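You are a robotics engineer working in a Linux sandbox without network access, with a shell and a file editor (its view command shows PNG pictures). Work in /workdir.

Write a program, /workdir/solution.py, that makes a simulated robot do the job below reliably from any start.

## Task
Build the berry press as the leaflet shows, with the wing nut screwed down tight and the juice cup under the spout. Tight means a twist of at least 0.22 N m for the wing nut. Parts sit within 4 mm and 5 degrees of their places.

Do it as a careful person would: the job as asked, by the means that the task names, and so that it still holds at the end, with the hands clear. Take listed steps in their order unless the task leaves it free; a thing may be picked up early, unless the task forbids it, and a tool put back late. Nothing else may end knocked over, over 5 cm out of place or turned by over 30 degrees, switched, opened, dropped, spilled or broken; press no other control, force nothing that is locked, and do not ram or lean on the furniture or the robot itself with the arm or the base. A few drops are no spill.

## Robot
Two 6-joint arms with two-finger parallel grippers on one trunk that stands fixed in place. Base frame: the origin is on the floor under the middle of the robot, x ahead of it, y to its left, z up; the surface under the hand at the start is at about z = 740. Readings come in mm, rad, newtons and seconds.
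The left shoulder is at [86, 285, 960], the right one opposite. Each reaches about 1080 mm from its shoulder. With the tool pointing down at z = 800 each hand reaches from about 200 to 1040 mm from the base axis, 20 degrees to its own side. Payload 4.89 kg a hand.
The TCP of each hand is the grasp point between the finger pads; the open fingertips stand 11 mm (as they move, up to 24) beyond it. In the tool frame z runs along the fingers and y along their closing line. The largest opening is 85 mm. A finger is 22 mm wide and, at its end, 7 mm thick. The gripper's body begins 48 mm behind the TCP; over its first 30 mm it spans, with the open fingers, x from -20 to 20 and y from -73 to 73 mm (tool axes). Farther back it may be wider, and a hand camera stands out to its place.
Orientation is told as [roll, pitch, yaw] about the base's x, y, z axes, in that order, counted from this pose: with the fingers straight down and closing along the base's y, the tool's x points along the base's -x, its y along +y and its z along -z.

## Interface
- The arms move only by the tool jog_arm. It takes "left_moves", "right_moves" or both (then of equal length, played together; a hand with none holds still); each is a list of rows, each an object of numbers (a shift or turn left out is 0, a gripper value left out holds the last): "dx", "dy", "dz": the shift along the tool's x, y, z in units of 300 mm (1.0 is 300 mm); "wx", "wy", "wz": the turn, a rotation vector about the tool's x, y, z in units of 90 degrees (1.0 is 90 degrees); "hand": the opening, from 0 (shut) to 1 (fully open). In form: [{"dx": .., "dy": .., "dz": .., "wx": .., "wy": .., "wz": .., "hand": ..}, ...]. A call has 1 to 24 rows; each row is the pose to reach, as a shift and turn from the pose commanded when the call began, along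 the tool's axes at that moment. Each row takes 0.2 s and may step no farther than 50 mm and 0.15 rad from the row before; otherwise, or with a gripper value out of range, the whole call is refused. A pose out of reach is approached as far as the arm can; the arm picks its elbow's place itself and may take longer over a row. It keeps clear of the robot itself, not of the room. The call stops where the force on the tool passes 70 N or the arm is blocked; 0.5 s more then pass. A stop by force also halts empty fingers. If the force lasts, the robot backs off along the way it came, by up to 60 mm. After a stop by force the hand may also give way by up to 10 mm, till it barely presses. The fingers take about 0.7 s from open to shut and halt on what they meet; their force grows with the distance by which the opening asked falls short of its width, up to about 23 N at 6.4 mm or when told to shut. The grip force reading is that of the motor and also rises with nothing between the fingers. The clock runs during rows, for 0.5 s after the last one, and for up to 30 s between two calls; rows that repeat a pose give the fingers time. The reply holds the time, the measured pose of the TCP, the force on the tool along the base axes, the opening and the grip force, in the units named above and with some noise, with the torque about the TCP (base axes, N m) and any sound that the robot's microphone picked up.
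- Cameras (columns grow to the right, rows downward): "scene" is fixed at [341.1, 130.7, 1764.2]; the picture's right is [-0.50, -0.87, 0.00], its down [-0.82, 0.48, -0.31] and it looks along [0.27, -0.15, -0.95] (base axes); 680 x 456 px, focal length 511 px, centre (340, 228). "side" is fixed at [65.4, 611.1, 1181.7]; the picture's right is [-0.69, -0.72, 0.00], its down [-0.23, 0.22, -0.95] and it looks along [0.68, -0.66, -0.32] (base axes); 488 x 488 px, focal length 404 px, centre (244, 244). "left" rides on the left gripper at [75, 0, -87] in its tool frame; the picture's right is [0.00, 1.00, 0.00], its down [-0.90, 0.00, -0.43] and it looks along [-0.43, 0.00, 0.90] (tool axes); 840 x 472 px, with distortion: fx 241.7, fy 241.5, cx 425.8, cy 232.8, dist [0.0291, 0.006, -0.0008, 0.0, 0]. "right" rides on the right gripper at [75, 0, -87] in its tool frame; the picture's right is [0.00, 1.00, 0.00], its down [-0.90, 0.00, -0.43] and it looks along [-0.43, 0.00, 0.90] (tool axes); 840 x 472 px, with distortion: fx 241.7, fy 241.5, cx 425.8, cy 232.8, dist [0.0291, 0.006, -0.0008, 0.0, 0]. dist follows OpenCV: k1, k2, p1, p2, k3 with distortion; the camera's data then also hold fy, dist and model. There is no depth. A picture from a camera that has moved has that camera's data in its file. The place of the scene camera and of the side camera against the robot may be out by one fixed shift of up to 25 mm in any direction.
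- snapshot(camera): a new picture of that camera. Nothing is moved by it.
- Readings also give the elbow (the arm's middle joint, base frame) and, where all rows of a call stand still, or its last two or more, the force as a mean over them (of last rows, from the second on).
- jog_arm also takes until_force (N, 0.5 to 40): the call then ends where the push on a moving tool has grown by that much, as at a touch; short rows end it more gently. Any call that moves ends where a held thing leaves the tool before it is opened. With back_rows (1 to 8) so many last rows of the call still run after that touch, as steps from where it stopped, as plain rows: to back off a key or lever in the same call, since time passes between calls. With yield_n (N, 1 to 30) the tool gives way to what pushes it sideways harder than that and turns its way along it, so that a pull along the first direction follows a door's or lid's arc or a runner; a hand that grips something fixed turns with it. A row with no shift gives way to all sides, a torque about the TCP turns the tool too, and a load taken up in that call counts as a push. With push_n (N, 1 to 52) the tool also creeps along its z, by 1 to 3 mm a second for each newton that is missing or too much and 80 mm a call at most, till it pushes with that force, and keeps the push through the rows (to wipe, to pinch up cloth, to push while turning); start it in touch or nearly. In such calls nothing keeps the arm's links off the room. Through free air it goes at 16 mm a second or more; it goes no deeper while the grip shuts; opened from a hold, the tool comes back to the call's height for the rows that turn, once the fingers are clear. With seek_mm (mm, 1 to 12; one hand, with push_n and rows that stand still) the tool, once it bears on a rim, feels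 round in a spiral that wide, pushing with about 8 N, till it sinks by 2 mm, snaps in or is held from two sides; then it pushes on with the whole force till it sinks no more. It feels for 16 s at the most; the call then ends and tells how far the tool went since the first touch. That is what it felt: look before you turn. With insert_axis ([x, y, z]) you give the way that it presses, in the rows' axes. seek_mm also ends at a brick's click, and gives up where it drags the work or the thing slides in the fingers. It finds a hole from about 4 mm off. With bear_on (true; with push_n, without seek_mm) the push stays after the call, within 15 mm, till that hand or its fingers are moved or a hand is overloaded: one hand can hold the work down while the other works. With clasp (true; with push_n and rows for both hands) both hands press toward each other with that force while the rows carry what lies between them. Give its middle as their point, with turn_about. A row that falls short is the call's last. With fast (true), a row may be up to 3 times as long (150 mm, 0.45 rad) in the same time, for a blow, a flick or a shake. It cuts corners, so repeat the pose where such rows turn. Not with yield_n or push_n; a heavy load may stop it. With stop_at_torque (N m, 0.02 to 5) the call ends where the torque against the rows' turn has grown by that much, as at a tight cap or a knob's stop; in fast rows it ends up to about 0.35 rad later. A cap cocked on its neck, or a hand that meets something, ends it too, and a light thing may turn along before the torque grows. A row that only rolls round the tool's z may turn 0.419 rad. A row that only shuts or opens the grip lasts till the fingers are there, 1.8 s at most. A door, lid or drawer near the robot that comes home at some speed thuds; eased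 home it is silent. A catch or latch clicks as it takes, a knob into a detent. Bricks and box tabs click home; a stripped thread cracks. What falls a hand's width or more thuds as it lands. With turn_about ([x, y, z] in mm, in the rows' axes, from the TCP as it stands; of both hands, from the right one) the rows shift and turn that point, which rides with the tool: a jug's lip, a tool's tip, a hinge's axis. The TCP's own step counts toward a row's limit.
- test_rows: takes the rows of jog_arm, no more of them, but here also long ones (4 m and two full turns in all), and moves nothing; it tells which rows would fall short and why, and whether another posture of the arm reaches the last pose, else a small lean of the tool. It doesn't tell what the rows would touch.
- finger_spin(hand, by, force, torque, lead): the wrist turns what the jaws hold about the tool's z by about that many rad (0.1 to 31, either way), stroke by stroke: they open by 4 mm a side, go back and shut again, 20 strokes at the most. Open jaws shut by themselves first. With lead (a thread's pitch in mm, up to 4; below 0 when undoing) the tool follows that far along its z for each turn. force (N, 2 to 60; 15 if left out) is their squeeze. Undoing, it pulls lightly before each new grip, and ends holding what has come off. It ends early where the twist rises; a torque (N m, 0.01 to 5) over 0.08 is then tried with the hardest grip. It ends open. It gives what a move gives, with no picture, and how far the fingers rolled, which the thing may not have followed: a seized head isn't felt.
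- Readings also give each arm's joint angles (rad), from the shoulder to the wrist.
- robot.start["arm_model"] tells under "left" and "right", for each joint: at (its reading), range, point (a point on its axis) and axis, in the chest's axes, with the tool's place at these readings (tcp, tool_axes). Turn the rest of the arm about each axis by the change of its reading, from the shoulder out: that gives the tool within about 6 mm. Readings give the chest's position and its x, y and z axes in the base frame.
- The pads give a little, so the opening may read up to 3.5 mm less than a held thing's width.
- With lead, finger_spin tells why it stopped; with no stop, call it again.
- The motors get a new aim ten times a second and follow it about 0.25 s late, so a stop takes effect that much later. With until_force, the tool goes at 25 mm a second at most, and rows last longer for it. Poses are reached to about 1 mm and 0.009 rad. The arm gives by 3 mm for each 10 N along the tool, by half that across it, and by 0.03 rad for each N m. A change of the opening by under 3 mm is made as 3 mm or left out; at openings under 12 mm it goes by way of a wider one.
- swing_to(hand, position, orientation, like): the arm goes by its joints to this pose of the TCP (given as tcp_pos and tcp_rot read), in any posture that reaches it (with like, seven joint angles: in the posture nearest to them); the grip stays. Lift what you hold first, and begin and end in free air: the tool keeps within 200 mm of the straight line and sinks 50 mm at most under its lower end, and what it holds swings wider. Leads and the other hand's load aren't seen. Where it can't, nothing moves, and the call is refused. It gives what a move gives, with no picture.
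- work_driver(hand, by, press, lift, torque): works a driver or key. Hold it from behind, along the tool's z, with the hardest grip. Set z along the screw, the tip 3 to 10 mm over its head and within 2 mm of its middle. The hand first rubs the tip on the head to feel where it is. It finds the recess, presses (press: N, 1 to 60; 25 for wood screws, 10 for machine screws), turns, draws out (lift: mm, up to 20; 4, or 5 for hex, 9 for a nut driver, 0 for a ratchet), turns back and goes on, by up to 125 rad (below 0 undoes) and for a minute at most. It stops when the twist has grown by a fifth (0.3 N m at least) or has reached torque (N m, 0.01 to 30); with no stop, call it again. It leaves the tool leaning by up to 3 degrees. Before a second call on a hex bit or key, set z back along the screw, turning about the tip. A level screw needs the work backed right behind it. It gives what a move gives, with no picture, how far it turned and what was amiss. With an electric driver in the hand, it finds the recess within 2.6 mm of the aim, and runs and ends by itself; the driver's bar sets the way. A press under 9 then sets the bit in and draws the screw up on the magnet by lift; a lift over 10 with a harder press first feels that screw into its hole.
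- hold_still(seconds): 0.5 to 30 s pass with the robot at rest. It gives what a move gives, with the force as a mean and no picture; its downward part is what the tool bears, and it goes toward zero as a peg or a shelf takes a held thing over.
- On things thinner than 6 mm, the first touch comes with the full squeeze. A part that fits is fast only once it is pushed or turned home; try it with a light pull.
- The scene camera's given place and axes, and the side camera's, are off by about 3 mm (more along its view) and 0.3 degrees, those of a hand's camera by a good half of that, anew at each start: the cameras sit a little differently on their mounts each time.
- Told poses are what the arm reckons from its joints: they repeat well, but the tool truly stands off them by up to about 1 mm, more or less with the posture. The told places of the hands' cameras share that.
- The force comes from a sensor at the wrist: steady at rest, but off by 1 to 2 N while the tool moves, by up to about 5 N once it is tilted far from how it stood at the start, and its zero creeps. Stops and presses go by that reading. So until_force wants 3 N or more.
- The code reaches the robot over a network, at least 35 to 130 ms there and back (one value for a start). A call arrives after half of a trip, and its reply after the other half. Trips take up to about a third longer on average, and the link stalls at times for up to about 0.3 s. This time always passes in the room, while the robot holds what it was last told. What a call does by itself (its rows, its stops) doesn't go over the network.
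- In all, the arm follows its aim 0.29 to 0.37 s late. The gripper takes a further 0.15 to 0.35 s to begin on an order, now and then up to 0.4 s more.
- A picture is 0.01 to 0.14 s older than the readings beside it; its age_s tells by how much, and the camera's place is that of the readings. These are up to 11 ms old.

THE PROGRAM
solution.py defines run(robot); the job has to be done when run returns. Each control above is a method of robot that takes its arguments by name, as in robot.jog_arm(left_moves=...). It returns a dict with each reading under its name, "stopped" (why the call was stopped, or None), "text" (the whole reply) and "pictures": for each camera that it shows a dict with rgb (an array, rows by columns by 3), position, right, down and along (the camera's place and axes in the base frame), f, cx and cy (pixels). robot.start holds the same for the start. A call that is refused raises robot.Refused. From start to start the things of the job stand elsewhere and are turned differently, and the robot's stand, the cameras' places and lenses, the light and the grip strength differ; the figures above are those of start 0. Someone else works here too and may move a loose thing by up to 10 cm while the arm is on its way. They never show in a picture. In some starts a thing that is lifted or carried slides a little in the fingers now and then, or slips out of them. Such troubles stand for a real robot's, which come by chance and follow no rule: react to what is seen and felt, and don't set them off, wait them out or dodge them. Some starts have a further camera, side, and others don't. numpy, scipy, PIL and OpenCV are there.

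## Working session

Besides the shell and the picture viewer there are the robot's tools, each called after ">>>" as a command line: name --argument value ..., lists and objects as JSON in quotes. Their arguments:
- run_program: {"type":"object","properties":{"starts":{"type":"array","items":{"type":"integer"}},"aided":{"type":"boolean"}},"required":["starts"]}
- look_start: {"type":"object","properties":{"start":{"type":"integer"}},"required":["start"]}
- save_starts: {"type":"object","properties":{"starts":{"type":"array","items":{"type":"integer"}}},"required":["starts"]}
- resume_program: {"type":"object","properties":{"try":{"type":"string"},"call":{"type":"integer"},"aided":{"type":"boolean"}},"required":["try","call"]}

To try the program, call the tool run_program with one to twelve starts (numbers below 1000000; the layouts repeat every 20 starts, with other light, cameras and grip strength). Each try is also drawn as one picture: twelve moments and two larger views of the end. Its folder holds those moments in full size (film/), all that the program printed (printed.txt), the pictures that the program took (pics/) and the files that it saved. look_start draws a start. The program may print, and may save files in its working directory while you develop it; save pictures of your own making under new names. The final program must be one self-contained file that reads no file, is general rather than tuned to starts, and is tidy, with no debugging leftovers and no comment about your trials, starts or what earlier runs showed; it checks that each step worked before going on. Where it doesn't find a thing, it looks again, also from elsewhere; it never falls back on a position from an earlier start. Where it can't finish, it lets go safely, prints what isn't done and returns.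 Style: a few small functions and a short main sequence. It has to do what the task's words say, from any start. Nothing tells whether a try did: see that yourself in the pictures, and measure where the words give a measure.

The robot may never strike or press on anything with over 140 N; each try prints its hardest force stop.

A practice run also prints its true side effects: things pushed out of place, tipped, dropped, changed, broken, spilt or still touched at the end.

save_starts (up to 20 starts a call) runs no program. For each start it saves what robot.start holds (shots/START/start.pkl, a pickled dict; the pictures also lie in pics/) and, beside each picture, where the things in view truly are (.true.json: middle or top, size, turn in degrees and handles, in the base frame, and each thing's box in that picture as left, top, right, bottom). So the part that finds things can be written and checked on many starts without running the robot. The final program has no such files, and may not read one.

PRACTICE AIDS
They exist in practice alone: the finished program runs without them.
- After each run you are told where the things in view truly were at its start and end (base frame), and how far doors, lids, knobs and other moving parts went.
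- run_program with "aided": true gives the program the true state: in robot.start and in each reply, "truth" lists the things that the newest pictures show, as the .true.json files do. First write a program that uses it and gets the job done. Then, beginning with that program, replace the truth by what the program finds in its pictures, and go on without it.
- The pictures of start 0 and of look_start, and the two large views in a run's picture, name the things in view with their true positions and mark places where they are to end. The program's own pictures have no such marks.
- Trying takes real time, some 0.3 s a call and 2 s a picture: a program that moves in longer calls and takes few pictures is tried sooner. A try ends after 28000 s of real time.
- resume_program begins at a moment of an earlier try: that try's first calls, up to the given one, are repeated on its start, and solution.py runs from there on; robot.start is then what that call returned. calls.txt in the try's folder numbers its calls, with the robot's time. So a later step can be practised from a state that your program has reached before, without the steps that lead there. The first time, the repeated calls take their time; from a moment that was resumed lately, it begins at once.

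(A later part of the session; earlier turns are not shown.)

```bash
cd /workdir; cat src/c_arm.py
```

```text
# ---------------------------------------------------------------- the arms

class Arm:
    """One arm. Its pose is the TCP's, with z up the wrist and x away from the camera."""
    STRETCH = 811

    def __init__(self, robot, name):
        self.robot, self.name, self.side = robot, name, 1 if name == "left" else -1
        self.base = np.add(robot.start["chest position"], robot.start["arm_model"][name]["point"][0])
        self.mount = np.eye(4)  # the camera's true pose against its told one
        self.load = np.eye(4)  # the held thing's pose in the hand
        self.origin = None  # the hand's pose where it took that thing; None when it is empty
        self.parted = np.eye(4)  # a thing's pose as it last left the fingers
        self.read(robot.start)

    def read(self, reply):
        turn = Rotation.from_euler("xyz", reply[f"{self.name}_tcp_rot"])
        self.pose = frame(reply[f"{self.name}_tcp_pos"], turn.as_rotvec())
        self.width, self.twist = reply[f"{self.name}_grip_width"], reply[f"{self.name}_ft_torque"][2]

    def look(self):
        return View(self.robot.snapshot(camera=self.name)["pictures"][self.name], self)

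    def bearing(self, pose):
        return np.arctan2(pose[1, 3] - self.base[1], pose[0, 3] - self.base[0])

    def wrist(self, pose):
        """The joints of the wrist at this pose, from the hand to the forearm."""
        outer = apply(pose, (0, 0, 242)) - self.base
        swing = np.arctan2(outer[1], outer[0]) + self.side * np.arcsin(134 / norm(outer[:2]))
        across = np.array([-np.sin(swing), np.cos(swing), 0])
        link = np.cross(across, pose[:3, 2])
        inner = outer - 100 * link / norm(link)
        return self.base + [outer, inner, inner - across * (inner @ across)]

    def stretch(self, pose):
        return norm(self.wrist(pose)[-1] - self.base)

    def reaches(self, pose, twist=2.1):
        """Tells whether the arm gets to this pose with the hand turned by less than twist, and short of its stop."""
        outer, inner, forearm = self.wrist(pose)
        return (norm(forearm - self.base) < self.STRETCH - 5 and abs(wrap(yaw_of(pose) - self.bearing(pose))) < twist
                and pose[:3, 0] @ (outer - inner) > 100 * np.cos(2.95))

    def leaned(self, pose):
        """The pose, leaned toward the shoulder about the load's origin as far as the reach asks."""
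        axis = np.cross(pose[:3, 3] - self.base, UP)
        for angle in np.arange(0, 0.9, 0.01):
            lean = nudged(pose @ self.load, np.r_[0, 0, 0, angle * axis / norm(axis)]) @ inv(self.load)
            if self.stretch(lean) < self.STRETCH:
                return lean
        raise Trouble(f"the way leads out of the {self.name} arm's reach")

    def jog(self, steps, opening=None, **options):
        """Plays shifts and turns in the hand's frame as rows; tells why it was stopped, if it was."""
        scale = np.array([-300, 300, -300, -np.pi / 2, np.pi / 2, -np.pi / 2])
        grip = {} if opening is None else {"hand": opening / 85}
        rows = [dict(zip(("dx", "dy", "dz", "wx", "wy", "wz"), (step / scale).tolist()), **grip) for step in steps]
        try:
            reply = self.robot.jog_arm(**{f"{self.name}_moves": rows}, **options)
        except self.robot.Refused as refusal:
            raise Trouble(f"a move was refused: {refusal}")
        self.read(reply)
        if self.origin is not None and (self.width < 5 or "left the tool" in (reply["stopped"] or "")):
            self.parted, self.load, self.origin = self.held, np.eye(4), None
            raise Trouble("the part slipped out of the fingers")
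        return reply["stopped"]

    def follow(self, poses, opening=None, **options):
        for first in range(0, len(poses), 20):
            steps = [inv(self.pose) @ pose for pose in poses[first:first + 20]]
            steps = [np.r_[step[:3, 3], Rotation.from_matrix(step[:3, :3]).as_rotvec()] for step in steps]
            stopped = self.jog(steps + steps[-1:], opening, **options)
            if stopped:
                return stopped
        return None

    def coordinates(self, pose):
        """Place, tilt and yaw; the yaw is counted so that it never runs through the wrist's stop."""
        yaw, bearing = yaw_of(frame(turn=-tilt_of(pose)) @ pose), self.bearing(pose)
        return np.r_[pose[:3, 3], tilt_of(pose), bearing + wrap(yaw - bearing)]

    def path(self, goals, pace, ease=0):
        """Poses on the straight ways from goal to goal, at most pace apart, and closer at both ends."""
        knots = np.array([self.coordinates(pose) for pose in [self.pose] + goals])

        def along(share):
            point = np.array([np.interp(share, range(len(knots)), column) for column in knots.T])
            return self.leaned(frame(point[:3], point[3:6]) @ upright((0, 0, 0), point[6]))

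        shares = np.linspace(0, len(goals), 12 * len(goals) + 1)
        poses = [self.pose] + [along(share) for share in shares[1:]]
        hops = [inv(a) @ b for a, b in zip(poses, poses[1:])]
        rows = np.cumsum([0] + [max(norm(hop[:3, 3]) / pace, angle_of(hop) / 0.125, 1e-6) for hop in hops])
        count = int(np.ceil(rows[-1])) + (ease if rows[-1] > 0.3 else 0)
        speed = np.minimum(np.minimum(np.arange(count), np.arange(count)[::-1]) + 0.5, max(ease, 0.5))
        return [along(share) for share in np.interp(np.cumsum(speed) / speed.sum() * rows[-1], rows, shares)]

    def move(self, *goals, opening=None, within=3.0):
        """Moves through free air, gently with a load, and corrects what the load's origin is then off by."""
        poses = self.path(list(goals), 45 if self.origin is None else 26, 2)
        stopped = self.follow(poses, opening)
        for _ in range(3):
            miss = (poses[-1] @ self.load - self.pose @ self.load)[:3, 3]
            if stopped or norm(miss) > 25:
                raise Trouble(f"the {self.name} arm did not get where it was sent: {stopped}")
            if norm(miss) < within:
                return
            stopped = self.follow([shifted(self.pose, miss)])

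    def feel(self, goal, force, pace=5):
        """Moves slowly, and stops at a touch of this force; tells whether it touched."""
        return bool(self.follow(self.path([goal], pace), until_force=force))

    def rise(self, z):
        if z > self.pose[2, 3] + 3:
            self.move(shifted(self.pose, (z - self.pose[2, 3]) * UP))

    def back_off(self):
        self.move(self.pose @ frame((0, 0, BACK)))

    def grip(self, opening):
        self.jog([np.zeros(6)], opening)

    def take(self, pose, width):
        """Shuts the jaws on the thing at this pose."""
        self.grip(0)
        if abs(self.width - width) > 4:
            self.grip(min(width + 16, 85))
            raise Trouble(f"the jaws closed to {self.width} mm instead of {width} mm")
        self.load, self.origin = inv(self.pose) @ pose, self.pose

    def release(self, opening):
        self.parted, self.load, self.origin = self.held, np.eye(4), None
        self.grip(opening)

    @property
    def held(self):
        return self.pose @ self.load

    def holding(self, at, yaw, load=None):
        """The hand's pose, headed along yaw, that has the load stand upright at this place."""
        hand = inv(self.load if load is None else load)
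        return upright(at, yaw - yaw_of(hand)) @ hand
```

```bash
cd /workdir; cat src/d_job.py
```

```text
# ---------------------------------------------------------------- the bench

class Bench:
    """The two arms, and what is known of the things on the table."""

    def __init__(self, robot):
        self.left, self.right = Arm(robot, "left"), Arm(robot, "right")
        self.arm = self.left  # the one at work
        self.press = self.rack = None
        self.sockets = list(SOCKETS)  # those of the rack that still hold a stave
        self.unset = len(SOCKETS)  # how many staves are not yet in the press
        self.bodies = [cylinder(6, FLOOR, ROD_TOP)]  # what stands on the press and hides it
        self.vacated = []  # flat places that parts were taken from
        self.misses = []  # poses at which a fallen part could not be taken
        self.tight = False

    def place(self, x, y, z):
        """A point by its offset from the rod and its height over the table."""
        return np.array([self.press[0, 3] + x, self.press[1, 3] + y, TABLE + z])

    def on_leaflet(self, pose):
        """What seems to lie behind the press is a drawing on the leaflet."""
        return (pose[:2, 3] > self.place(160, -280, 0)[:2]).all()

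    def park(self, arm):
        home = frame((480, 540 * arm.side, CLEAR + 30))
        if apart(arm.pose, home) > 10:
            arm.rise(CLEAR)
            arm.move(home)

    def use(self, arm):
        self.park(self.right if arm is self.left else self.left)
        self.arm = arm

    def travel(self, goal, opening=None, within=3.0):
        """Takes the working hand up, across and down; over the rod, if the way leads near it."""
        arm = self.arm
        near = gap(self.press[:2, 3], arm.pose[:2, 3], goal[:2, 3]) < 190
        tilt = max(norm(tilt_of(arm.pose)), norm(tilt_of(goal)))
        height = max((CLEAR if near else 890) + 150 * max(tilt - 0.45, 0), min(arm.pose[2, 3], goal[2, 3]))
        if arm.origin is not None:
            height = max(height, (CLEAR - 35 if near else 880) + norm(arm.load[:3, 3]))
        arm.rise(height)
        over = shifted(goal, max(height - goal[2, 3], 0) * UP)
        if over[2, 3] > goal[2, 3] + 1:
            arm.move(over, opening=opening)
        arm.move(goal, opening=opening, within=within)

    def hide_press(self, view, pose):
        view.hide(apply(pose, cylinder(95, 74, 76)), TABLE + 50)
        for body in self.bodies:
            view.hide(apply(pose, body))

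    def track_press(self, view):
        """Fits the press anew in this view."""
        cover = view.cover
        self.hide_press(view, self.press)
        pose = best_fit(view, press_shape, [fit([view], press_shape, self.press)], 0.5)
        if pose is None:
            view.cover = cover
            pose = find_press(view)
            if pose is not None:
                self.press = pose
            raise Trouble("the press is not where it was")
        self.press = pose

    def overlooks(self):
        """Views of the press from above, each from another side."""
        arm = self.arm
        for turn in (0, 0.9, -0.9):
            if turn or apart(arm.pose, self.press) > 80:
                self.travel(upright(self.place(0, 0, CLEAR - TABLE), arm.bearing(self.press) + turn))
            arm.rise(CLEAR)
            view = arm.look()
            self.track_press(view)
            yield view


def gap(point, start, end):
    """How near a straight way comes to a point."""
    way = end - start
    return norm(start + way * np.clip((point - start) @ way / max(way @ way, 1e-9), 0, 1) - point)


def survey_press(bench):
    """Finds the press, and learns from it how each hand's camera sits on its mount."""
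    bench.use(bench.left)
    for x, y in ((680, 170), (780, 100), (600, 300), (560, 0), (800, 330)):
        bench.left.rise(CLEAR)
        bench.left.move(frame((x, y, CLEAR + 50)), opening=85)
        bench.press = find_press(bench.left.look())
        if bench.press is not None:
            break
    else:
        raise Trouble("the press is not in sight")
    for arm in (bench.left, bench.right):
        bench.use(arm)
        views = []
        for turn, back, z in ((0, 60, 350), (1.1, 30, 285), (-1.1, 30, 285), (-0.1, 20, 285)):
            yaw = arm.bearing(bench.press) + turn
            bench.travel(upright(bench.place(-back * np.cos(yaw), -back * np.sin(yaw), z), yaw), 85)
            views.append(arm.look())
            bench.hide_press(views[-1], bench.press)
        pose = slide(views[0], press_shape, bench.press, 6)
        for _ in range(2):
            pose = fit(views, press_shape, pose, reaches=(5, 4, 3, 2, 1.5, 1.2), calibrate=True)
            turns = [pose @ upright((0, 0, 0), k * np.pi / 6) for k in range(12 if arm is bench.left else 1)]
            pose = max(turns, key=lambda turn: sum(quality(view, press_shape, turn) for view in views))
        bench.press = pose
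        if min(quality(view, press_shape, bench.press) for view in views) < 0.5:
            raise Trouble("the views of the press do not agree")


# ---------------------------------------------------------------- taking a part

def grip_on(kind, pitch):
    """The hand's pose on a part, in the part's frame, when the hand leans back by the pitch."""
    tip, sin, cos = fingertip(kind.width), np.sin(pitch), np.cos(pitch)
    return frame(((9 - tip) * sin, -61 * (kind is HOOP), kind.clear + tip * cos + 8 * sin), (0, -pitch, 0))


def jaw_opening(kind):
    return kind.width + (26 if kind is HOOP else 18)


def hand_points(kind):
    """Points on the outside of the open gripper and its camera, the fingertips first."""
    half, tip = jaw_opening(kind) / 2, fingertip(kind.width)
    rims = [(9, half, -tip), (9, half + 10, -tip), (11, half + 15, 22 - tip), (12, half + 30, 49 - tip), (40, 70, 70)]
    points = [(x * a, y * b, z) for x, y, z in rims for a in (-1, 0, 1) for b in (-1, 1)]
    return np.array(points + list(product((-100, -55), (-25, 25), (65,))))


def crowding(view, points, obstacles):
    """How deep these points would reach into the obstacles, the tray or the table."""
    depth = sum(np.minimum(radius + 6 - norm(points[:, :2] - pose[:2, 3], axis=1), pose[2, 3] + height + 4 - points[:, 2])
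                .clip(0).sum() for pose, radius, height in obstacles)
    red, green, _ = sample(view.image, view.project(points * (1, 1, 0) + (TABLE + 6) * UP)).T ** 2
    return depth + (np.where(red > 1.08 * green, TRAY, TABLE) + 1 - points[:, 2]).clip(0).sum()


def grips(arm, kind, pose, pitches):
    """The hand poses on the part that the arm reaches, each with how awkward it is."""
    turns = np.arange(0, 2 * np.pi, np.pi / 12)
    if kind is NUT:
        turns = turns[abs(wrap(turns, np.pi)) < 0.55]
    for turn, pitch in product(turns, pitches):
        hand = pose @ upright((0, 0, 0), turn) @ grip_on(kind, pitch)
        if arm.reaches(hand) and arm.reaches(shifted(hand, 60 * UP)):
            yield hand, 25 * pitch + 3 * abs(yaw_of(hand) - yaw_of(arm.pose)) + 12 * (kind is NUT) * abs(wrap(turn, np.pi))


def parts_in_view(bench):
    """A view, and the loose parts in it."""
    view = bench.arm.look()
    bench.hide_press(view, bench.press)
    view.hide(apply(bench.press, cylinder(95, 74, ROD_TOP)))
    return view, [(kind, pose) for kind, pose in find_parts(view) if not bench.on_leaflet(pose)]


def locate(bench, kind):
    """Looks for a loose part of this kind: over the tray first, then all round the press.

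    A second view from aside has to confirm it. If none stands anywhere, one may lie on its side.
    """
    spots = [(-55, -420), (105, -420), (-55, -270), (105, -270), (-55, -560), (105, -560), (-130, -100)]
    spots = [(x, y, 285) for x, y in spots + [(-100, 120), (100, 150), (-100, 330), (100, 330)]]
    spots += [(x, y, 200) for y in (-300, -450, -600) for x in (-120, 0, 105)]
    seen = []
    for x, y, z in spots:
        bench.use(bench.right if y < 0 else bench.left)
        bench.travel(frame(bench.place(x, y, z)), 85)
        view, parts = parts_in_view(bench)
        seen.append(view)
        poses = [pose for found, pose in parts if found is kind]
        if poses:
            bench.travel(frame(bench.place(x - 20, y + np.copysign(70, poses[0][1, 3] - view.tool[1, 3]), z)))
            views = [view, bench.arm.look()]
            for pose in (settle(views, kind, pose) for pose in poses):
                if min(likeness(view, kind, pose) for view in views) > 0.6:
                    return pose
    stand_up(bench, kind, *locate_lying(bench, kind, seen))
    raise Trouble(f"the {kind.name} had fallen over")


def pick(bench, kind, pose, pitches):
    """Takes up the part seen at this pose, looking ever closer in case it is moved."""
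    arm = bench.arm
    yaw = arm.bearing(pose)
    z = 900 if apart(pose, bench.press) > 250 else CLEAR
    bench.travel(upright((*pose[:2, 3], z), yaw) @ frame((45, 0, 0)), 85)
    overhead, parts = parts_in_view(bench)
    pose = min((at for found, at in parts if found is kind), key=lambda at: apart(at, pose), default=pose)
    obstacles = [(at, found.radius, found.height) for found, at in parts if apart(at, pose) > 15]
    obstacles += [(bench.press, 100, 80), (bench.press, 72, ROD_TOP + 20)]
    for look in range(2):
        options = grips(arm, kind, pose, pitches)
        options = [(cost + crowding(overhead, apply(hand, hand_points(kind)), obstacles), hand) for hand, cost in options]
        if not options:
            raise Trouble(f"the {kind.name} is out of reach")
        hand = min(options, key=lambda option: option[0])[1]
        arm.move(shifted(hand, (58 - kind.clear) * pose[:3, 2]), opening=jaw_opening(kind), within=1.0)
        if look == 0:
            pose = find_again([overhead, arm.look()], kind, pose)
    if arm.feel(hand, 5):
        arm.move(shifted(arm.pose, 1.5 * UP))
    now = find_again([arm.look()], kind, pose)
    if apart(now, pose) > 5:
        raise Trouble(f"the {kind.name} has moved")
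    arm.take(pose, kind.width)
    if norm(tilt_of(pose)) < 0.01 and kind.radius > 40:
        bench.vacated.append(pose)
    if apart(pose, bench.press) < 128 + kind.radius:  # out from under the spout or the rim
        arm.move(shifted(arm.pose, 3 * UP))
        arm.feel(shifted(arm.pose, 25 * (pose - bench.press)[:3, 3] * (1, 1, 0) / apart(pose, bench.press)), 5)
    arm.move(shifted(arm.pose, 25 * pose[:3, 2]), arm.holding((*apply(arm.held, 45 * UP)[:2], LOW), yaw_of(arm.pose)))


def carry(bench, kind, at, yaw):
    """Brings a part to a place; low, where it cannot fall far, unless the press is in the way."""
    arm, rod = bench.arm, bench.press[:2, 3]
    low = arm.holding((*at[:2], LOW), yaw)
    hand = np.vstack([apply(pose, hand_points(kind)) for pose in arm.path([low], 20)])
    if gap(rod, arm.held[:2, 3], at[:2]) < 128 + kind.radius or norm(hand[:, :2] - rod, axis=1).min() < 85:
        return bench.travel(arm.holding(at, yaw))
    arm.move(low)
    arm.move(arm.holding(at, yaw))


def set_down(bench, hand):
    """Lowers the load at this pose of the hand until it stands, and lets it go."""
    arm = bench.arm
    bench.travel(shifted(hand, 35 * UP), within=0.7)
    arm.feel(shifted(hand, -2 * UP), 4)
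    arm.release(min(arm.width + 16, 85))
    arm.back_off()


def fetch(bench, kind, at, heading):
    """Gets a part into a hand that reaches this place; heading gives an arm's yaw there.

    What only the right hand reaches is first set down nearer, if only the left one can deliver it.
    """
    pose = locate(bench, kind)
    choice = PITCHES[2:] if kind is CUP else PITCHES
    for ferried in (False, True):
        for arm in (bench.right, bench.left):
            pitches = [p for p in choice if arm.reaches(arm.holding(at, heading(arm), inv(grip_on(kind, p))))]
            if norm(pose[:2, 3] - arm.base[:2]) < 960 + 80 * (arm is bench.right) and any(grips(arm, kind, pose, pitches)):
                bench.use(arm)
                return pick(bench, kind, pose, pitches)
        if ferried or not bench.vacated:
            raise Trouble(f"neither hand can take the {kind.name} to its place")
        bench.use(bench.right)
        pick(bench, kind, pose, PITCHES)
        pose = bench.vacated[0]
        set_down(bench, bench.right.holding(pose[:3, 3], 0))


# ---------------------------------------------------------------- fitting a part

def check_load(bench, kind):
    """Sees, in one picture, how the part lies in the fingers and where the press stands."""
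    arm, shape = bench.arm, part_shape(kind)
    view = arm.look()
    pads = arm.pose @ frame((0, 0, -15))
    rolls = np.arange(-0.05, 0.26, 0.05) if kind is HOOP else [0]
    slips = [np.r_[-drop * UP, arm.pose[:3, :2] @ (-roll, pitch)]
             for drop, roll, pitch in product(range(-2, 13, 2), rolls, np.arange(-0.15, 0.16, 0.05))]
    guesses = [nudged(pads, slip) @ inv(pads) @ arm.held for slip in slips]
    guess = max(guesses, key=lambda p: quality(view, shape, p, 0.15) - 0.3 * norm(tilt_of(p)))
    pose = best_fit(view, shape, [fit([view], shape, guess, (1.5, 1.5, 1.5, 0.03, 0.03, 0.05 * (kind is NUT)))], 0.4)
    if pose is not None:
        arm.load = inv(arm.pose) @ pose
    if kind is not HOOP:
        arm.load[1, 3] = 0
        view.hide(apply(arm.held, cylinder(kind.radius + 1, 0, kind.height)))
    else:
        for piece in hoop_pieces(0):
            view.hide(apply(arm.held, piece))
    bench.track_press(view)


def feed(arm, at, yaw, rim, end):
    """Lowers the load past a rim to the end height; where it lands on the rim, tries a little aside."""
    rings = [(0, 0)] + [(r, a) for r, count in ((1.4, 6), (2.8, 10)) for a in np.arange(count) * 2 * np.pi / count]
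    for radius, way in rings:
        x, y = at[0] + radius * np.cos(way), at[1] + radius * np.sin(way)
        arm.move(arm.holding((x, y, max(rim + 5, arm.held[2, 3])), yaw), within=0.8)
        for force in (5, 6, 7, 8, 8):
            if not arm.feel(arm.holding((x, y, end), yaw), force) or arm.held[2, 3] < min(end + 10, rim - 4):
                return
            if arm.held[2, 3] > rim - 4:
                break
        arm.move(shifted(arm.pose, 5 * UP))
    raise Trouble("the part does not go in")


def stack(bench, kind, seat):
    """Brings a round part down over the rod, to its seat or as far as the hand can follow it."""
    rim = TABLE + (STAVE_TOP if kind is HOOP else ROD_TOP)
    fetch(bench, kind, bench.place(0, 0, ROD_TOP + 8), lambda arm: arm.bearing(bench.press))
    arm = bench.arm
    yaw = arm.bearing(bench.press)
    beside = (140 + kind.radius) * np.array([0.77, -0.64])
    carry(bench, kind, apply(bench.press, (*beside, ROD_TOP + 30)), yaw)
    arm.move(arm.holding(bench.place(0, 0, ROD_TOP + 30), yaw))
    check_load(bench, kind)
    start = arm.holding(bench.place(0, 0, rim - TABLE + 8), yaw)
    arm.move(start)
    lowest = LOWEST - (start[2, 3] - rim - 8)
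    feed(arm, bench.press[:2, 3], yaw, rim, max(TABLE + seat - 1, lowest))
    arm.release(kind.width + 17)


def see_seated(view, kind, goal):
    """Tells whether the part is seen to sit on the rod at this goal."""
    view.hide(apply(goal, cylinder(6.5, kind.rings[0][1], TABLE + ROD_TOP + 1 - goal[2, 3])))
    shape = part_shape(kind) if kind is NUT else top_shape(kind)
    turns = np.arange(-0.32, 0.33, 0.08) if kind is NUT else [0]
    guesses = [goal @ upright(rise * UP, turn) for rise, turn in product(range(-4, 13, 2), turns)]
    guess = max(guesses, key=lambda pose: quality(view, shape, pose, 0.15))
    pose = best_fit(view, shape, [fit([view], shape, guess, (1, 1, 2, 0.03, 0.03, 0.05 * (kind is NUT)))], 0.42 if kind is NUT else 0.46)
    return (pose is not None and apart(pose, goal) < 3 and abs(pose - goal)[2, 3] < 4 + kind.radius / 15
            and norm(tilt_of(pose)) < 0.08)


def stacked(bench, kind, seat):
    for view in bench.overlooks():
        if see_seated(view, kind, upright(bench.place(0, 0, seat), yaw_of(bench.arm.parted))):
            bench.bodies += hoop_pieces(seat) if kind is HOOP else [cylinder(kind.foot + 1, seat, seat + kind.rings[0][1])]
            return True
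    return False


# ---------------------------------------------------------------- the staves

def pocket(number):
    """A stave's pose in this pocket of the press, counted from the spout."""
    return upright((0, 0, 0), number * np.pi / 6) @ upright((POCKET_RADIUS, 0, STAVE_TOP - STAVE[2]), np.pi / 2)


def locate_rack(bench):
    for x, y in ((30, 230), (-80, 300), (110, 300), (30, 420)):
        bench.travel(frame(bench.place(x, y, CLEAR - TABLE + 30)), 85)
        bench.rack = find_rack(bench.arm.look(), bench.sockets)
        if bench.rack is not None:
            return
    raise Trouble("the rack is not in sight")


def take_stave(bench):
    arm = bench.arm
    if not bench.sockets:
        raise Trouble("no stave is left in the rack")
    if bench.rack is None:
        locate_rack(bench)
    socket, grip = frame((*bench.sockets[0], 0)), frame((0, 0, STAVE[2] + 8))
    bench.travel(bench.rack @ socket @ grip @ frame((0, 0, 28)), 28)
    view, shape = arm.look(), rack_shape(bench.sockets)
    bench.rack = best_fit(view, shape, [fit([view], shape, bench.rack, (2, 2, 0, 0, 0, 0.01))], 0.35)
    if bench.rack is None:
        raise Trouble("the rack has moved")
    stave = see_stave(view, bench.rack @ socket, 4, 0.3)
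    stave = bench.rack @ socket if stave is None else stave  # where the picture is unclear, the jaws will tell
    arm.move(stave @ grip @ frame((0, 0, 24)), within=1.0)
    if arm.feel(stave @ grip, 5):
        raise Trouble("the fingers met something beside the stave")
    bench.sockets.pop(0)
    arm.take(stave, STAVE[1])
    arm.load = frame((arm.load[0, 3], 0, arm.load[2, 3]), (0, Rotation.from_matrix(arm.load[:3, :3]).as_rotvec()[1], 0))


def carry_round(bench, goal, yaw, radius):
    """Carries a stave low, outside the ring of pockets, to the side of the press where its goal lies."""
    arm, here = bench.arm, bench.arm.held
    low, high = TRAY + 40, TABLE + FLOOR + 18
    first = np.arctan2(*(here - bench.press)[1::-1, 3])
    sweep = wrap(np.arctan2(*(goal - bench.press)[1::-1, 3]) - first)
    way = [(*here[:2, 3], low), (here[0, 3], bench.press[1, 3] + 140, low)] if here[1, 3] > bench.press[1, 3] + 165 else []
    way += [(*(way[-1][:2] if way else here[:2, 3]), high)]
    arm.move(arm.holding(way[0], yaw_of(arm.pose)))
    goals = [arm.holding(at, yaw_of(arm.pose)) for at in way[1:]]
    for share in np.linspace(0, 1, int(abs(sweep) / 0.3) + 2):
        angle = first + share * sweep
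        at = bench.place(radius * np.cos(angle), radius * np.sin(angle), high - TABLE)
        goals.append(arm.holding(at, yaw_of(arm.pose) + share * (yaw - yaw_of(arm.pose))))
    arm.move(*goals)


def sink_stave(arm, at, yaw):
    """Lowers the stave into its pocket, stirring it if it catches in the funnel; tells whether it is in."""
    rim = TABLE + FLOOR
    arm.move(arm.holding((*at, rim + 18), yaw), within=0.9)
    end = arm.holding((*at, LOWEST + arm.load[2, 3]), yaw)
    if arm.feel(end, 5) and arm.held[2, 3] > rim - 6:
        caught = arm.held[2, 3]
        stir = [np.r_[min(a, 2.5) * np.cos(a), min(a, 2.5) * np.sin(a), -4, 0, 0, 0] for a in np.arange(1, 19) * np.pi / 6]
        arm.jog(stir + [np.r_[0, 0, -4, 0, 0, 0]] * 2)
        if caught - arm.held[2, 3] < 2.5:
            if abs(caught - rim) < 7:
                arm.load = arm.load @ frame((0, 0, rim - 0.5 - arm.held[2, 3]))
            return False
        arm.feel(shifted(arm.pose, (LOWEST - arm.pose[2, 3]) * UP), 6)
    return arm.held[2, 3] < rim - 4.5


def set_stave(bench, number):
    """Takes a stave from the rack, carries it round the press and stands it in a pocket."""
    regain_staves(bench)
    bench.use(bench.left)
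    take_stave(bench)
    arm, outside = bench.arm, pocket(number) @ frame((0, -22, 40))
    yaw = wrap(yaw_of(bench.press @ outside), np.pi)
    carry_round(bench, bench.press @ outside, yaw, POCKET_RADIUS + 22)
    for attempt in range(8):
        view = arm.look()
        arm.load = inv(arm.pose) @ see_held_stave(view, arm.held)
        view.hide(apply(arm.held, box(STAVE + 2)))
        bench.track_press(view)
        goal = bench.press @ pocket(number)
        aside = 1.3 * (attempt > 1) * np.array([np.cos(2.4 * attempt), np.sin(2.4 * attempt)])
        if sink_stave(arm, goal[:2, 3] + aside, yaw + wrap(yaw_of(goal) - yaw, np.pi)):
            return arm.release(18)
        arm.move(shifted(arm.pose, 24 * UP))
        arm.move(arm.holding((bench.press @ outside)[:3, 3], yaw))
    raise Trouble("the stave does not go in")


def stave_set(bench, number):
    if apart(bench.left.parted, bench.press @ pocket(number)) > 8:
        return False
    for view in bench.overlooks():
        goal = bench.press @ pocket(number)
        pose = see_stave(view, goal, 8, 0.55)
        if pose is not None and apart(pose, goal) < 3.5:
            bench.bodies.append(apply(pocket(number) @ frame((0, 0, 22)), box(STAVE + (2, 2, -22))))
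            bench.unset -= 1
            return True
    return False


# ---------------------------------------------------------------- the nut and the cup

def screw_down(bench):
    """Turns the nut by half turns until it bears on the washer, then draws it tight."""
    arm = bench.left
    arm.parted = bench.arm.parted
    bench.use(arm)
    next(bench.overlooks())
    last = arm.bearing(bench.press) - np.pi / 2
    yaw = last + (yaw_of(arm.parted) - last - 0.2) % np.pi + 0.2
    hub = bench.place(0, 0, SEAT_NUT + 28.5)
    arm.move(upright((*hub[:2], CLEAR), yaw), opening=85)
    for stroke in range(20):
        arm.move(upright(hub, yaw), within=0.7)
        zero = arm.twist
        arm.grip(0)
        if abs(arm.width - NUT.width) > 4:
            arm.release(85)
            raise Trouble("the jaws did not close on the hub of the nut")
        turn = np.linspace(0, last - yaw, int((yaw - last) / 0.26) + 2)[1:]
        if arm.jog([np.r_[0, 0, 0, 0, 0, angle] for angle in turn], push_n=3, stop_at_torque=0.12):
            break
        arm.release(85)
        arm.jog([np.r_[0, 0, 0, 0, 0, angle] for angle in np.linspace(0, np.pi, 10)[1:]])
        yaw = last + np.pi
    for _ in range(40):
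        if abs(arm.twist - zero) >= TIGHT:
            bench.tight = True
            break
        arm.jog([np.r_[0, 0, 0, 0, 0, -0.03]] * 2)
    arm.release(85)


def screwed_down(bench):
    return bench.tight and stacked(bench, NUT, SEAT_NUT)


def set_cup(bench):
    """Slides the cup in under the spout."""
    def heading(arm):
        inward = yaw_of(bench.press @ upright((0, 0, 0), np.pi))
        return np.clip(arm.bearing(bench.press), inward - 0.4, inward + 0.4)

    def hand(distance, z):
        return bench.arm.holding(apply(bench.press, (distance, 0, z)), heading(bench.arm))

    fetch(bench, CUP, apply(bench.press, (CUP_DISTANCE + 21, 0, 60)), heading)
    arm = bench.arm
    carry(bench, CUP, apply(bench.press, (CUP_DISTANCE + 40, 0, 130)), heading(arm))
    check_load(bench, CUP)
    arm.move(hand(CUP_DISTANCE + 22, 40), within=0.7)
    for distance, z in ((22, 15), (13, 9.5), (0, 8)):
        if arm.feel(hand(CUP_DISTANCE + distance, z), 4):
            arm.move(hand(CUP_DISTANCE + 22, 16))
            raise Trouble("the cup met something on its way in")
    arm.move(hand(CUP_DISTANCE, 8), within=0.5)
    arm.feel(hand(CUP_DISTANCE, TONGUE - 3), 3, 2)
    arm.release(72)
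    arm.move(shifted(arm.pose, bench.press[:3, :3] @ (12, 0, 50)))
    arm.move(shifted(arm.pose, bench.press[:3, :3] @ (25, 0, 70)))


def cup_set(bench):
    arm = bench.arm
    goal = bench.press @ frame((CUP_DISTANCE, 0, TONGUE))
    if apart(arm.pose, goal) > 60:
        bench.travel(upright(apply(goal, (40, 0, 160)), arm.bearing(goal)))
    view, shape = arm.look(), part_shape(CUP)
    bench.track_press(view)
    goal = bench.press @ frame((CUP_DISTANCE, 0, TONGUE))
    pose = best_fit(view, shape, [fit([view], shape, slide(view, shape, goal, 8))], 0.45)
    return pose is not None and apart(pose, goal) < 3.5
```

```bash
cd /workdir; cat src/b_find.py src/b_stray.py
```

```text
# ---------------------------------------------------------------- finding things

def best_fit(view, shape, poses, least):
    """The pose at which the shape matches best, or None if none matches well enough."""
    best = max(poses, key=lambda pose: quality(view, shape, pose, 0.15), default=None)
    return best if best is not None and quality(view, shape, best, 0.15) > least else None


def find_press(view):
    rim = np.vstack([arc(radius, z, 50) for radius, z in ((94.8, 75.4), (91.9, 75.4), (70.6, FLOOR))])
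    poses = []
    for guess in Plan(view).search(lambda eye: rim, [frame((0, 0, TABLE))], 3):
        guess = spin(view, press_shape, fit([view], lambda eye: rim, guess), np.arange(0, 2 * np.pi, 0.03))
        poses.append(fit([view], press_shape, guess))
    return best_fit(view, press_shape, poses, 0.5)


def find_rack(view, sockets):
    shape = rack_shape(sockets)
    turns = [upright((0, 0, TRAY), yaw) for yaw in np.arange(-np.pi / 2, np.pi / 2, 0.035)]
    guesses = Plan(view, span=(150, 150)).search(shape, turns, 3)
    return best_fit(view, shape, [fit([view], shape, guess) for guess in guesses], 0.45)


def resting_poses(kind):
    """The ways a part may stand: flat on the table or the tray, or tipped over the tray's edge."""
    poses = [frame((0, 0, TABLE)), frame((0, 0, TRAY))]
    for run, way in product((1.25, 1.9), np.arange(8) * np.pi / 4):
        tilt = np.arcsin((TRAY - TABLE) / (run * max(kind.foot, 18)))
        poses.append(frame((0, 0, TABLE + kind.foot * np.sin(tilt)), tilt * np.array([np.cos(way), np.sin(way), 0])))
    return poses


def settle(views, kind, pose):
    """Fits a loose part, as standing flat unless it is clearly tipped."""
    shape = part_shape(kind)
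    if kind is NUT:
        pose = spin(views[-1], shape, pose, np.arange(0, np.pi, 0.08))
    spin_free = (1, 1, 1, 1, 1, kind is NUT)
    tipped = fit(views, shape, pose, np.multiply(LOOSE, spin_free))
    top = apply(tipped, (0, 0, kind.rings[0][1]))
    sight = top - views[-1].camera[:3, 3]
    options = [(tipped, -0.03 if norm(tilt_of(tipped)) > 4 / kind.radius else -0.15)]
    for z in (TABLE, TRAY):
        at = top + sight * (z + kind.rings[0][1] - top[2]) / sight[2]
        options.append((fit(views, shape, upright((*at[:2], z), yaw_of(tipped)), np.multiply(FLAT, spin_free)), 0))
    return max(options, key=lambda option: option[1] + np.mean([quality(v, shape, option[0]) for v in views]))[0]


def likeness(view, kind, pose):
    """How much the picture at this pose looks like the part, by outline and colour; about 0.85 if it is there."""
    (outer, z), (inner, _) = kind.rings[:2]
    red, green, blue = view.colour(apply(pose, arc((outer + inner) / 2, z, 24)[:, 0]))
    score = quality(view, part_shape(kind), pose)
    if kind is NUT:
        ground = view.colour(apply(pose, arc(24, 0, 24)[:, 0]))[1]
        return score + 0.26 * (green < 0.65 * ground) - 0.3 * (red > 1.3 * green + 0.02)
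    if kind is BOARD:  # a spacer looks like its hub, but has no disc of dark wood round it
        disc = view.colour(apply(pose, arc(35, 14, 24)[:, 0]))
        score += 0.16 * (disc[0] / disc[1] > max(1.45, 0.9 * red / green))
    if kind in (BOARD, SPACER):
        return score - 0.3 * (red < 1.25 * blue or red > 2.2 * green)
    return score - 0.3 * (red > 1.65 * blue)


def find_parts(view):
    """The loose parts in a view, as (kind, pose); of overlapping finds the large or the better one counts."""
    plan, finds, parts = Plan(view), [], []
    for kind in KINDS:
        for guess in plan.search(top_shape(kind), resting_poses(kind), 6 if kind is SPACER else 3):
            pose = settle([view], kind, guess)
            finds.append((likeness(view, kind, pose), kind, pose))
    for score, kind, pose in sorted(finds, key=lambda find: -find[0] - (find[1].radius > 40)):
        if score > 0.7 and all(apart(pose, at) > 0.8 * (kind.foot + other.foot) for other, at in parts):
            parts.append((kind, pose))
    return parts


def find_again(views, kind, pose):
    """Fits a part anew where it was seen before; the last of the views is the new one."""
    guesses = Plan(views[-1], pose[:2, 3], (20, 20)).search(top_shape(kind), resting_poses(kind), 1)
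    poses = [settle(views, kind, guess) for guess in [pose] + guesses]
    pose = max(poses, key=lambda p: np.mean([quality(v, part_shape(kind), p) for v in views]) - 0.2 * (apart(p, pose) > 5))
    if quality(views[-1], part_shape(kind), pose, 0.2) < 0.42:
        raise Trouble(f"the {kind.name} is no longer where it was seen")
    return pose


def see_stave(view, pose, span, least):
    """Fits an upright stave near this pose; None if there is none."""
    pose = fit([view], stave_shape, slide(view, stave_shape, pose, span), (2, 2, 0, 0, 0, 0.03), (2, 1.5, 1.2))
    red, green, _ = view.colour(apply(pose, rectangle(7, 2, STAVE[2], 4, 2)[:, 0]))
    return best_fit(view, stave_shape, [pose], least) if green < red < 2.2 * green else None


def see_held_stave(view, pose):
    """How a stave has slid or swung between the pads, by the edges of its two ends."""
    pads = frame((0, 0, STAVE[2] - 8))
    ends = [line((x, -5, z), (x, 5, z), 3) for x, z in ((-11, 0.2), (-10.8, 109.8), (10.8, 109.8))]
    face = [line((-11, -5, z), (-11, 5, z), 1) for z in (5, 9, 13)]
    strokes = apply(inv(pads), np.vstack(ends + face))
    trials = np.array(list(product(np.arange(-2.5, 2.6, 0.5), [0], range(-14, 7), [0], np.arange(-0.13, 0.131, 0.005), [0])))
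    moved = strokes + trials[:, None, None, :3] + np.cross(trials[:, None, None, 3:], strokes)
    contrast = view.contrast(apply(pose @ pads, moved))
    scores = contrast[:, :9].mean(1) - 0.3 * contrast[:, 9:].max(1).clip(0)
    best = trials[np.argmax(scores - abs(trials) @ (0.03, 0, 0.004, 0, 1, 0) - 0.15 * (trials[:, 2] != 0))]
    foot = apply(inv(pads), np.vstack(ends[:1] + [line((-11, y, 0), (-11, y, 60), 4) for y in (-4.9, 4.9)]))
    guess = pose @ pads @ frame(best[:3], best[3:])
    return fit([view], lambda eye: foot, guess, (0, 0, 0, 0.01, 0.01, 0), (1.5, 1.2)) @ inv(pads)


# ---------------------------------------------------------------- finding fallen parts
# A fallen part's origin is its middle.

def stave_edges():
    """Strokes along the twelve edges of a stave, the long ones first, and for each the faces that meet there."""
    strokes, faces = [], []
    for signs in sorted(product((-1, 0, 1), repeat=3), key=lambda signs: abs(signs[2])):
        if signs.count(0) == 1:
            along, count = np.equal(signs, 0), 7 if signs[2] == 0 else 1 + (signs[0] == 0)
            strokes.append(line((signs - 1.1 * along) * STAVE / 2, (signs + 1.1 * along) * STAVE / 2, count))
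            faces += [signs] * count
    return np.vstack(strokes), np.array(faces)


EDGES, FACES = stave_edges()


def on_silhouette(eye):
    return (eye[..., None, :] * FACES > STAVE / 2).sum(-1) == 1


def fallen_shape(kind):
    """The shape of a part seen from any side."""
    if kind is PLANK:
        return lambda eye: EDGES[on_silhouette(eye)]
    (radius, top), (bore, _) = kind.rings[:2]
    wing = [(13, 0, 3), (29, 0, 8), (35.6, 0, 13), (35.6, 0, 24), (29.5, 0, 28), (13, 0, 19)]
    wing = np.vstack([line(a, b, int(norm(np.subtract(a, b)) / 3)) for a, b in zip(wing, wing[1:])])

    def shape(eye):
        x, y, z = eye + kind.height / 2 * UP
        way, half = np.arctan2(y, x), np.arccos(radius / max(np.hypot(x, y), radius))
        parts = [arc(kind.foot, 0, 18) if z < 0 else arc(kind.foot, 0, 10, way, half),
                 arc(radius, top, 18) if z > top else arc(radius, top, 10, way, half)]
        if kind is NUT:
            parts += [wing * (side, 1, 1) for side in (-1, 1)]
        else:
            flank = line((kind.foot, 0, 0), (radius, 0, top), int(top / 3))
            parts += [apply(upright((0, 0, 0), way + side * half), flank) for side in (-1, 1)]
        if kind is CUP:
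            parts.append(arc(radius, 36, 12, way, 0.8 * half))
        return np.vstack(parts) - kind.height / 2 * UP
    return shape


def wooden(view, points):
    red, green, blue = np.moveaxis(sample(view.image, view.project(points)) ** 2, -1, 0)
    return (red > 1.12 * green) & (red < 2.6 * green) & (red > 1.6 * blue)


def stave_scores(views, poses):
    """How much each pose looks like a stave: edges on both sides and at the ends, and wood within."""
    turns, middles = poses[:, :3, :3].transpose(0, 2, 1), poses[:, None, :3, 3]
    strokes = (EDGES.reshape(-1, 3) @ turns + middles).reshape(len(poses), -1, 2, 3)
    spine = np.linspace(-46, 46, 7)[:, None] * UP @ turns + middles
    weights = np.where(FACES[:, 2], 3, 1)
    sums = np.zeros((3, len(poses)))
    for view in views:
        rim = on_silhouette((turns @ (view.camera[:3, 3] - middles).transpose(0, 2, 1))[..., 0])
        contrast, seen = view.contrast(strokes), view.sees(strokes[:, :, 0])
        both = np.where(rim, contrast * seen, 1)[:, :28].reshape(-1, 4, 7).min(1)
        sides = (seen | ~rim)[:, :28].reshape(-1, 4, 7).all(1) & rim[:, :28].any(1)[:, None]
        bare = view.sees(spine) & ~wooden(view, spine)
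        sums += [contrast * seen * rim @ weights + 2 * (both * sides).sum(1), seen * rim @ weights + 2 * sides.sum(1), bare.sum(1)]
    sunk, edgewise = (TABLE - 2 - strokes[..., 2].min((1, 2))).clip(0), abs(poses[:, 2, 0] * poses[:, 2, 1])
    return (sums[0] - 5 * sums[2]) / (sums[1] + 4 * len(views)) - 0.05 * sunk - 0.15 * edgewise


def bars_in(view, middle):
    """Short wooden bars in a view: for each, the ray to its middle and the normal of its plane of sight."""
    sides = np.vstack([line((-25, y, 0), (25, y, 0), 8) for y in (-0.5, 0.5)])
    poses = [upright((0, 0, TABLE + 90), yaw) @ np.diag([1, width, 1, 1])
             for yaw in np.arange(0, np.pi, 0.1) for width in (8, 10, 12.5, 15, 17.5, 20, 23, 27)]
    bars = Plan(view, middle, (220, 260)).search(lambda eye: sides, poses, 300)
    bars = [bar for bar in bars if wooden(view, apply(bar, [(x, 0, 0) for x in (-15, 0, 15)])).all()][:40]
    rays = np.array([bar[:3, 3] - view.camera[:3, 3] for bar in bars]).reshape(-1, 3)
    normals = np.cross(rays, np.array([bar[:3, 0] for bar in bars]).reshape(-1, 3))
    return [(ray / norm(ray), normal / norm(normal)) for ray, normal in zip(rays, normals)]


def crossings(a, bars_a, b, bars_b):
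    """The poses of staves that would show as a bar in both of two views."""
    base = b.camera[:3, 3] - a.camera[:3, 3]
    for (ray, normal), (other_ray, other_normal) in product(bars_a, bars_b):
        axis = np.cross(normal, other_normal)
        reach = ray * (base @ other_normal) / (ray @ other_normal + 1e-9)
        at = a.camera[:3, 3] + reach
        if norm(axis) > 0.2 and TABLE < at[2] < TABLE + 170 and norm(np.cross(reach - base, other_ray)) < 35:
            axis /= norm(axis)
            pose = frame(at)
            pose[:3, :3] = np.array([normal, np.cross(axis, normal), axis]).T
            yield pose


def fit_fallen(views, kind, pose, spread):
    """Fits a fallen part, but for its roll about its own axis, which outlines tell badly."""
    for _ in range(2):
        fitted = fit(views, fallen_shape(kind), pose, spread)
        pose = fitted @ upright((0, 0, 0), -yaw_of(inv(pose) @ fitted) * (kind is not NUT))
    return pose


def climb(views, pose, random):
    """Improves a stave's pose by ever smaller random steps."""
    for size in np.geomspace(1, 0.15, 10):
        steps = size * random.normal(size=(150, 6)) * (2.5, 2.5, 16, 0.07, 0.07, 0.5) * (random.random((150, 6)) < 0.5)
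        moves = np.tile(np.eye(4), (len(steps), 1, 1))
        moves[:, :3, :3], moves[:, :3, 3] = Rotation.from_rotvec(steps[:, 3:]).as_matrix(), steps[:, :3]
        pose = pose @ moves[stave_scores(views, pose @ moves).argmax()]
    rolled = [pose @ upright((0, 0, 0), roll) for roll in np.arctan2(pose[2, 1], pose[2, 0]) + np.arange(6) * np.pi / 6]
    poses = np.array([fit_fallen(views, PLANK, guess, (3, 3, 3, 0.1, 0.1, 0.1)) for guess in [pose] + rolled])
    return poses[stave_scores(views, poses).argmax()]


def find_fallen(views, middle):
    """Likely poses of a stave that lies, leans or stands anywhere near this place."""
    bars = [(view, bars_in(view, middle)) for view in views]
    trials = np.array([upright(along * UP, roll) for along in (-30, 0, 30) for roll in (0, 0.5, 1.05, np.pi / 2, -1.05, -0.5)])
    axes = [pose for a, b in combinations(bars, 2) for pose in crossings(*a, *b)]
    finds = []
    for first in range(0, len(axes), 100):
        poses = (np.array(axes[first:first + 100])[:, None] @ trials).reshape(-1, 4, 4)
        finds += zip(stave_scores(views, poses), poses)
    starts = []
    for _, pose in sorted(finds, key=lambda find: -find[0])[:2000]:
        if len(starts) < 16 and all(norm((pose - start)[:3, 3]) > 25 or abs(pose[:3, 2] @ start[:3, 2]) < 0.95 for start in starts):
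            starts.append(pose)
    random = np.random.default_rng(0)
    return [climb(views, pose, random) for pose in starts]




def lying(at, yaw):
    """A pose whose x and z axes lie level."""
    return upright(at, yaw) @ frame(turn=(np.pi / 2, 0, 0))


def lying_score(views, kind, pose):
    """How much the views look like a round part on its side, by outline and colour."""
    skin = apply(pose, np.vstack([arc(kind.foot, z, 5, np.pi / 2, 0.7)[:, 0] for z in np.linspace(-0.3, 0.1, 3) * kind.height]))
    red, green, blue = np.mean([view.colour(skin) for view in views], 0)
    if kind is SPACER:
        wrong = not 1.25 * blue < red < 2.4 * green
    else:
        wrong = red > 1.6 * blue or (kind is NUT) != (green < 0.2)
    return np.mean([quality(view, fallen_shape(kind), pose, 0.5) for view in views]) - 0.3 * wrong


def find_lying(view, kind):
    """Likely poses of a round part on its side."""
    shape, poses = fallen_shape(kind), []
    turns = [lying((0, 0, z + kind.foot), yaw) for z in (TABLE, TRAY) for yaw in np.arange(0, 2 * np.pi, np.pi / 18)]
    for x, y in product((-85, 55), (-170, 0, 170)):
        for guess in Plan(view, apply(view.tool, (x, y, 0)), (75, 90)).search(shape, turns, 3):
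            poses.append(fit([view], shape, guess, (20, 20, 1, 0.1, 0.1, 0.3)))
    return poses
```

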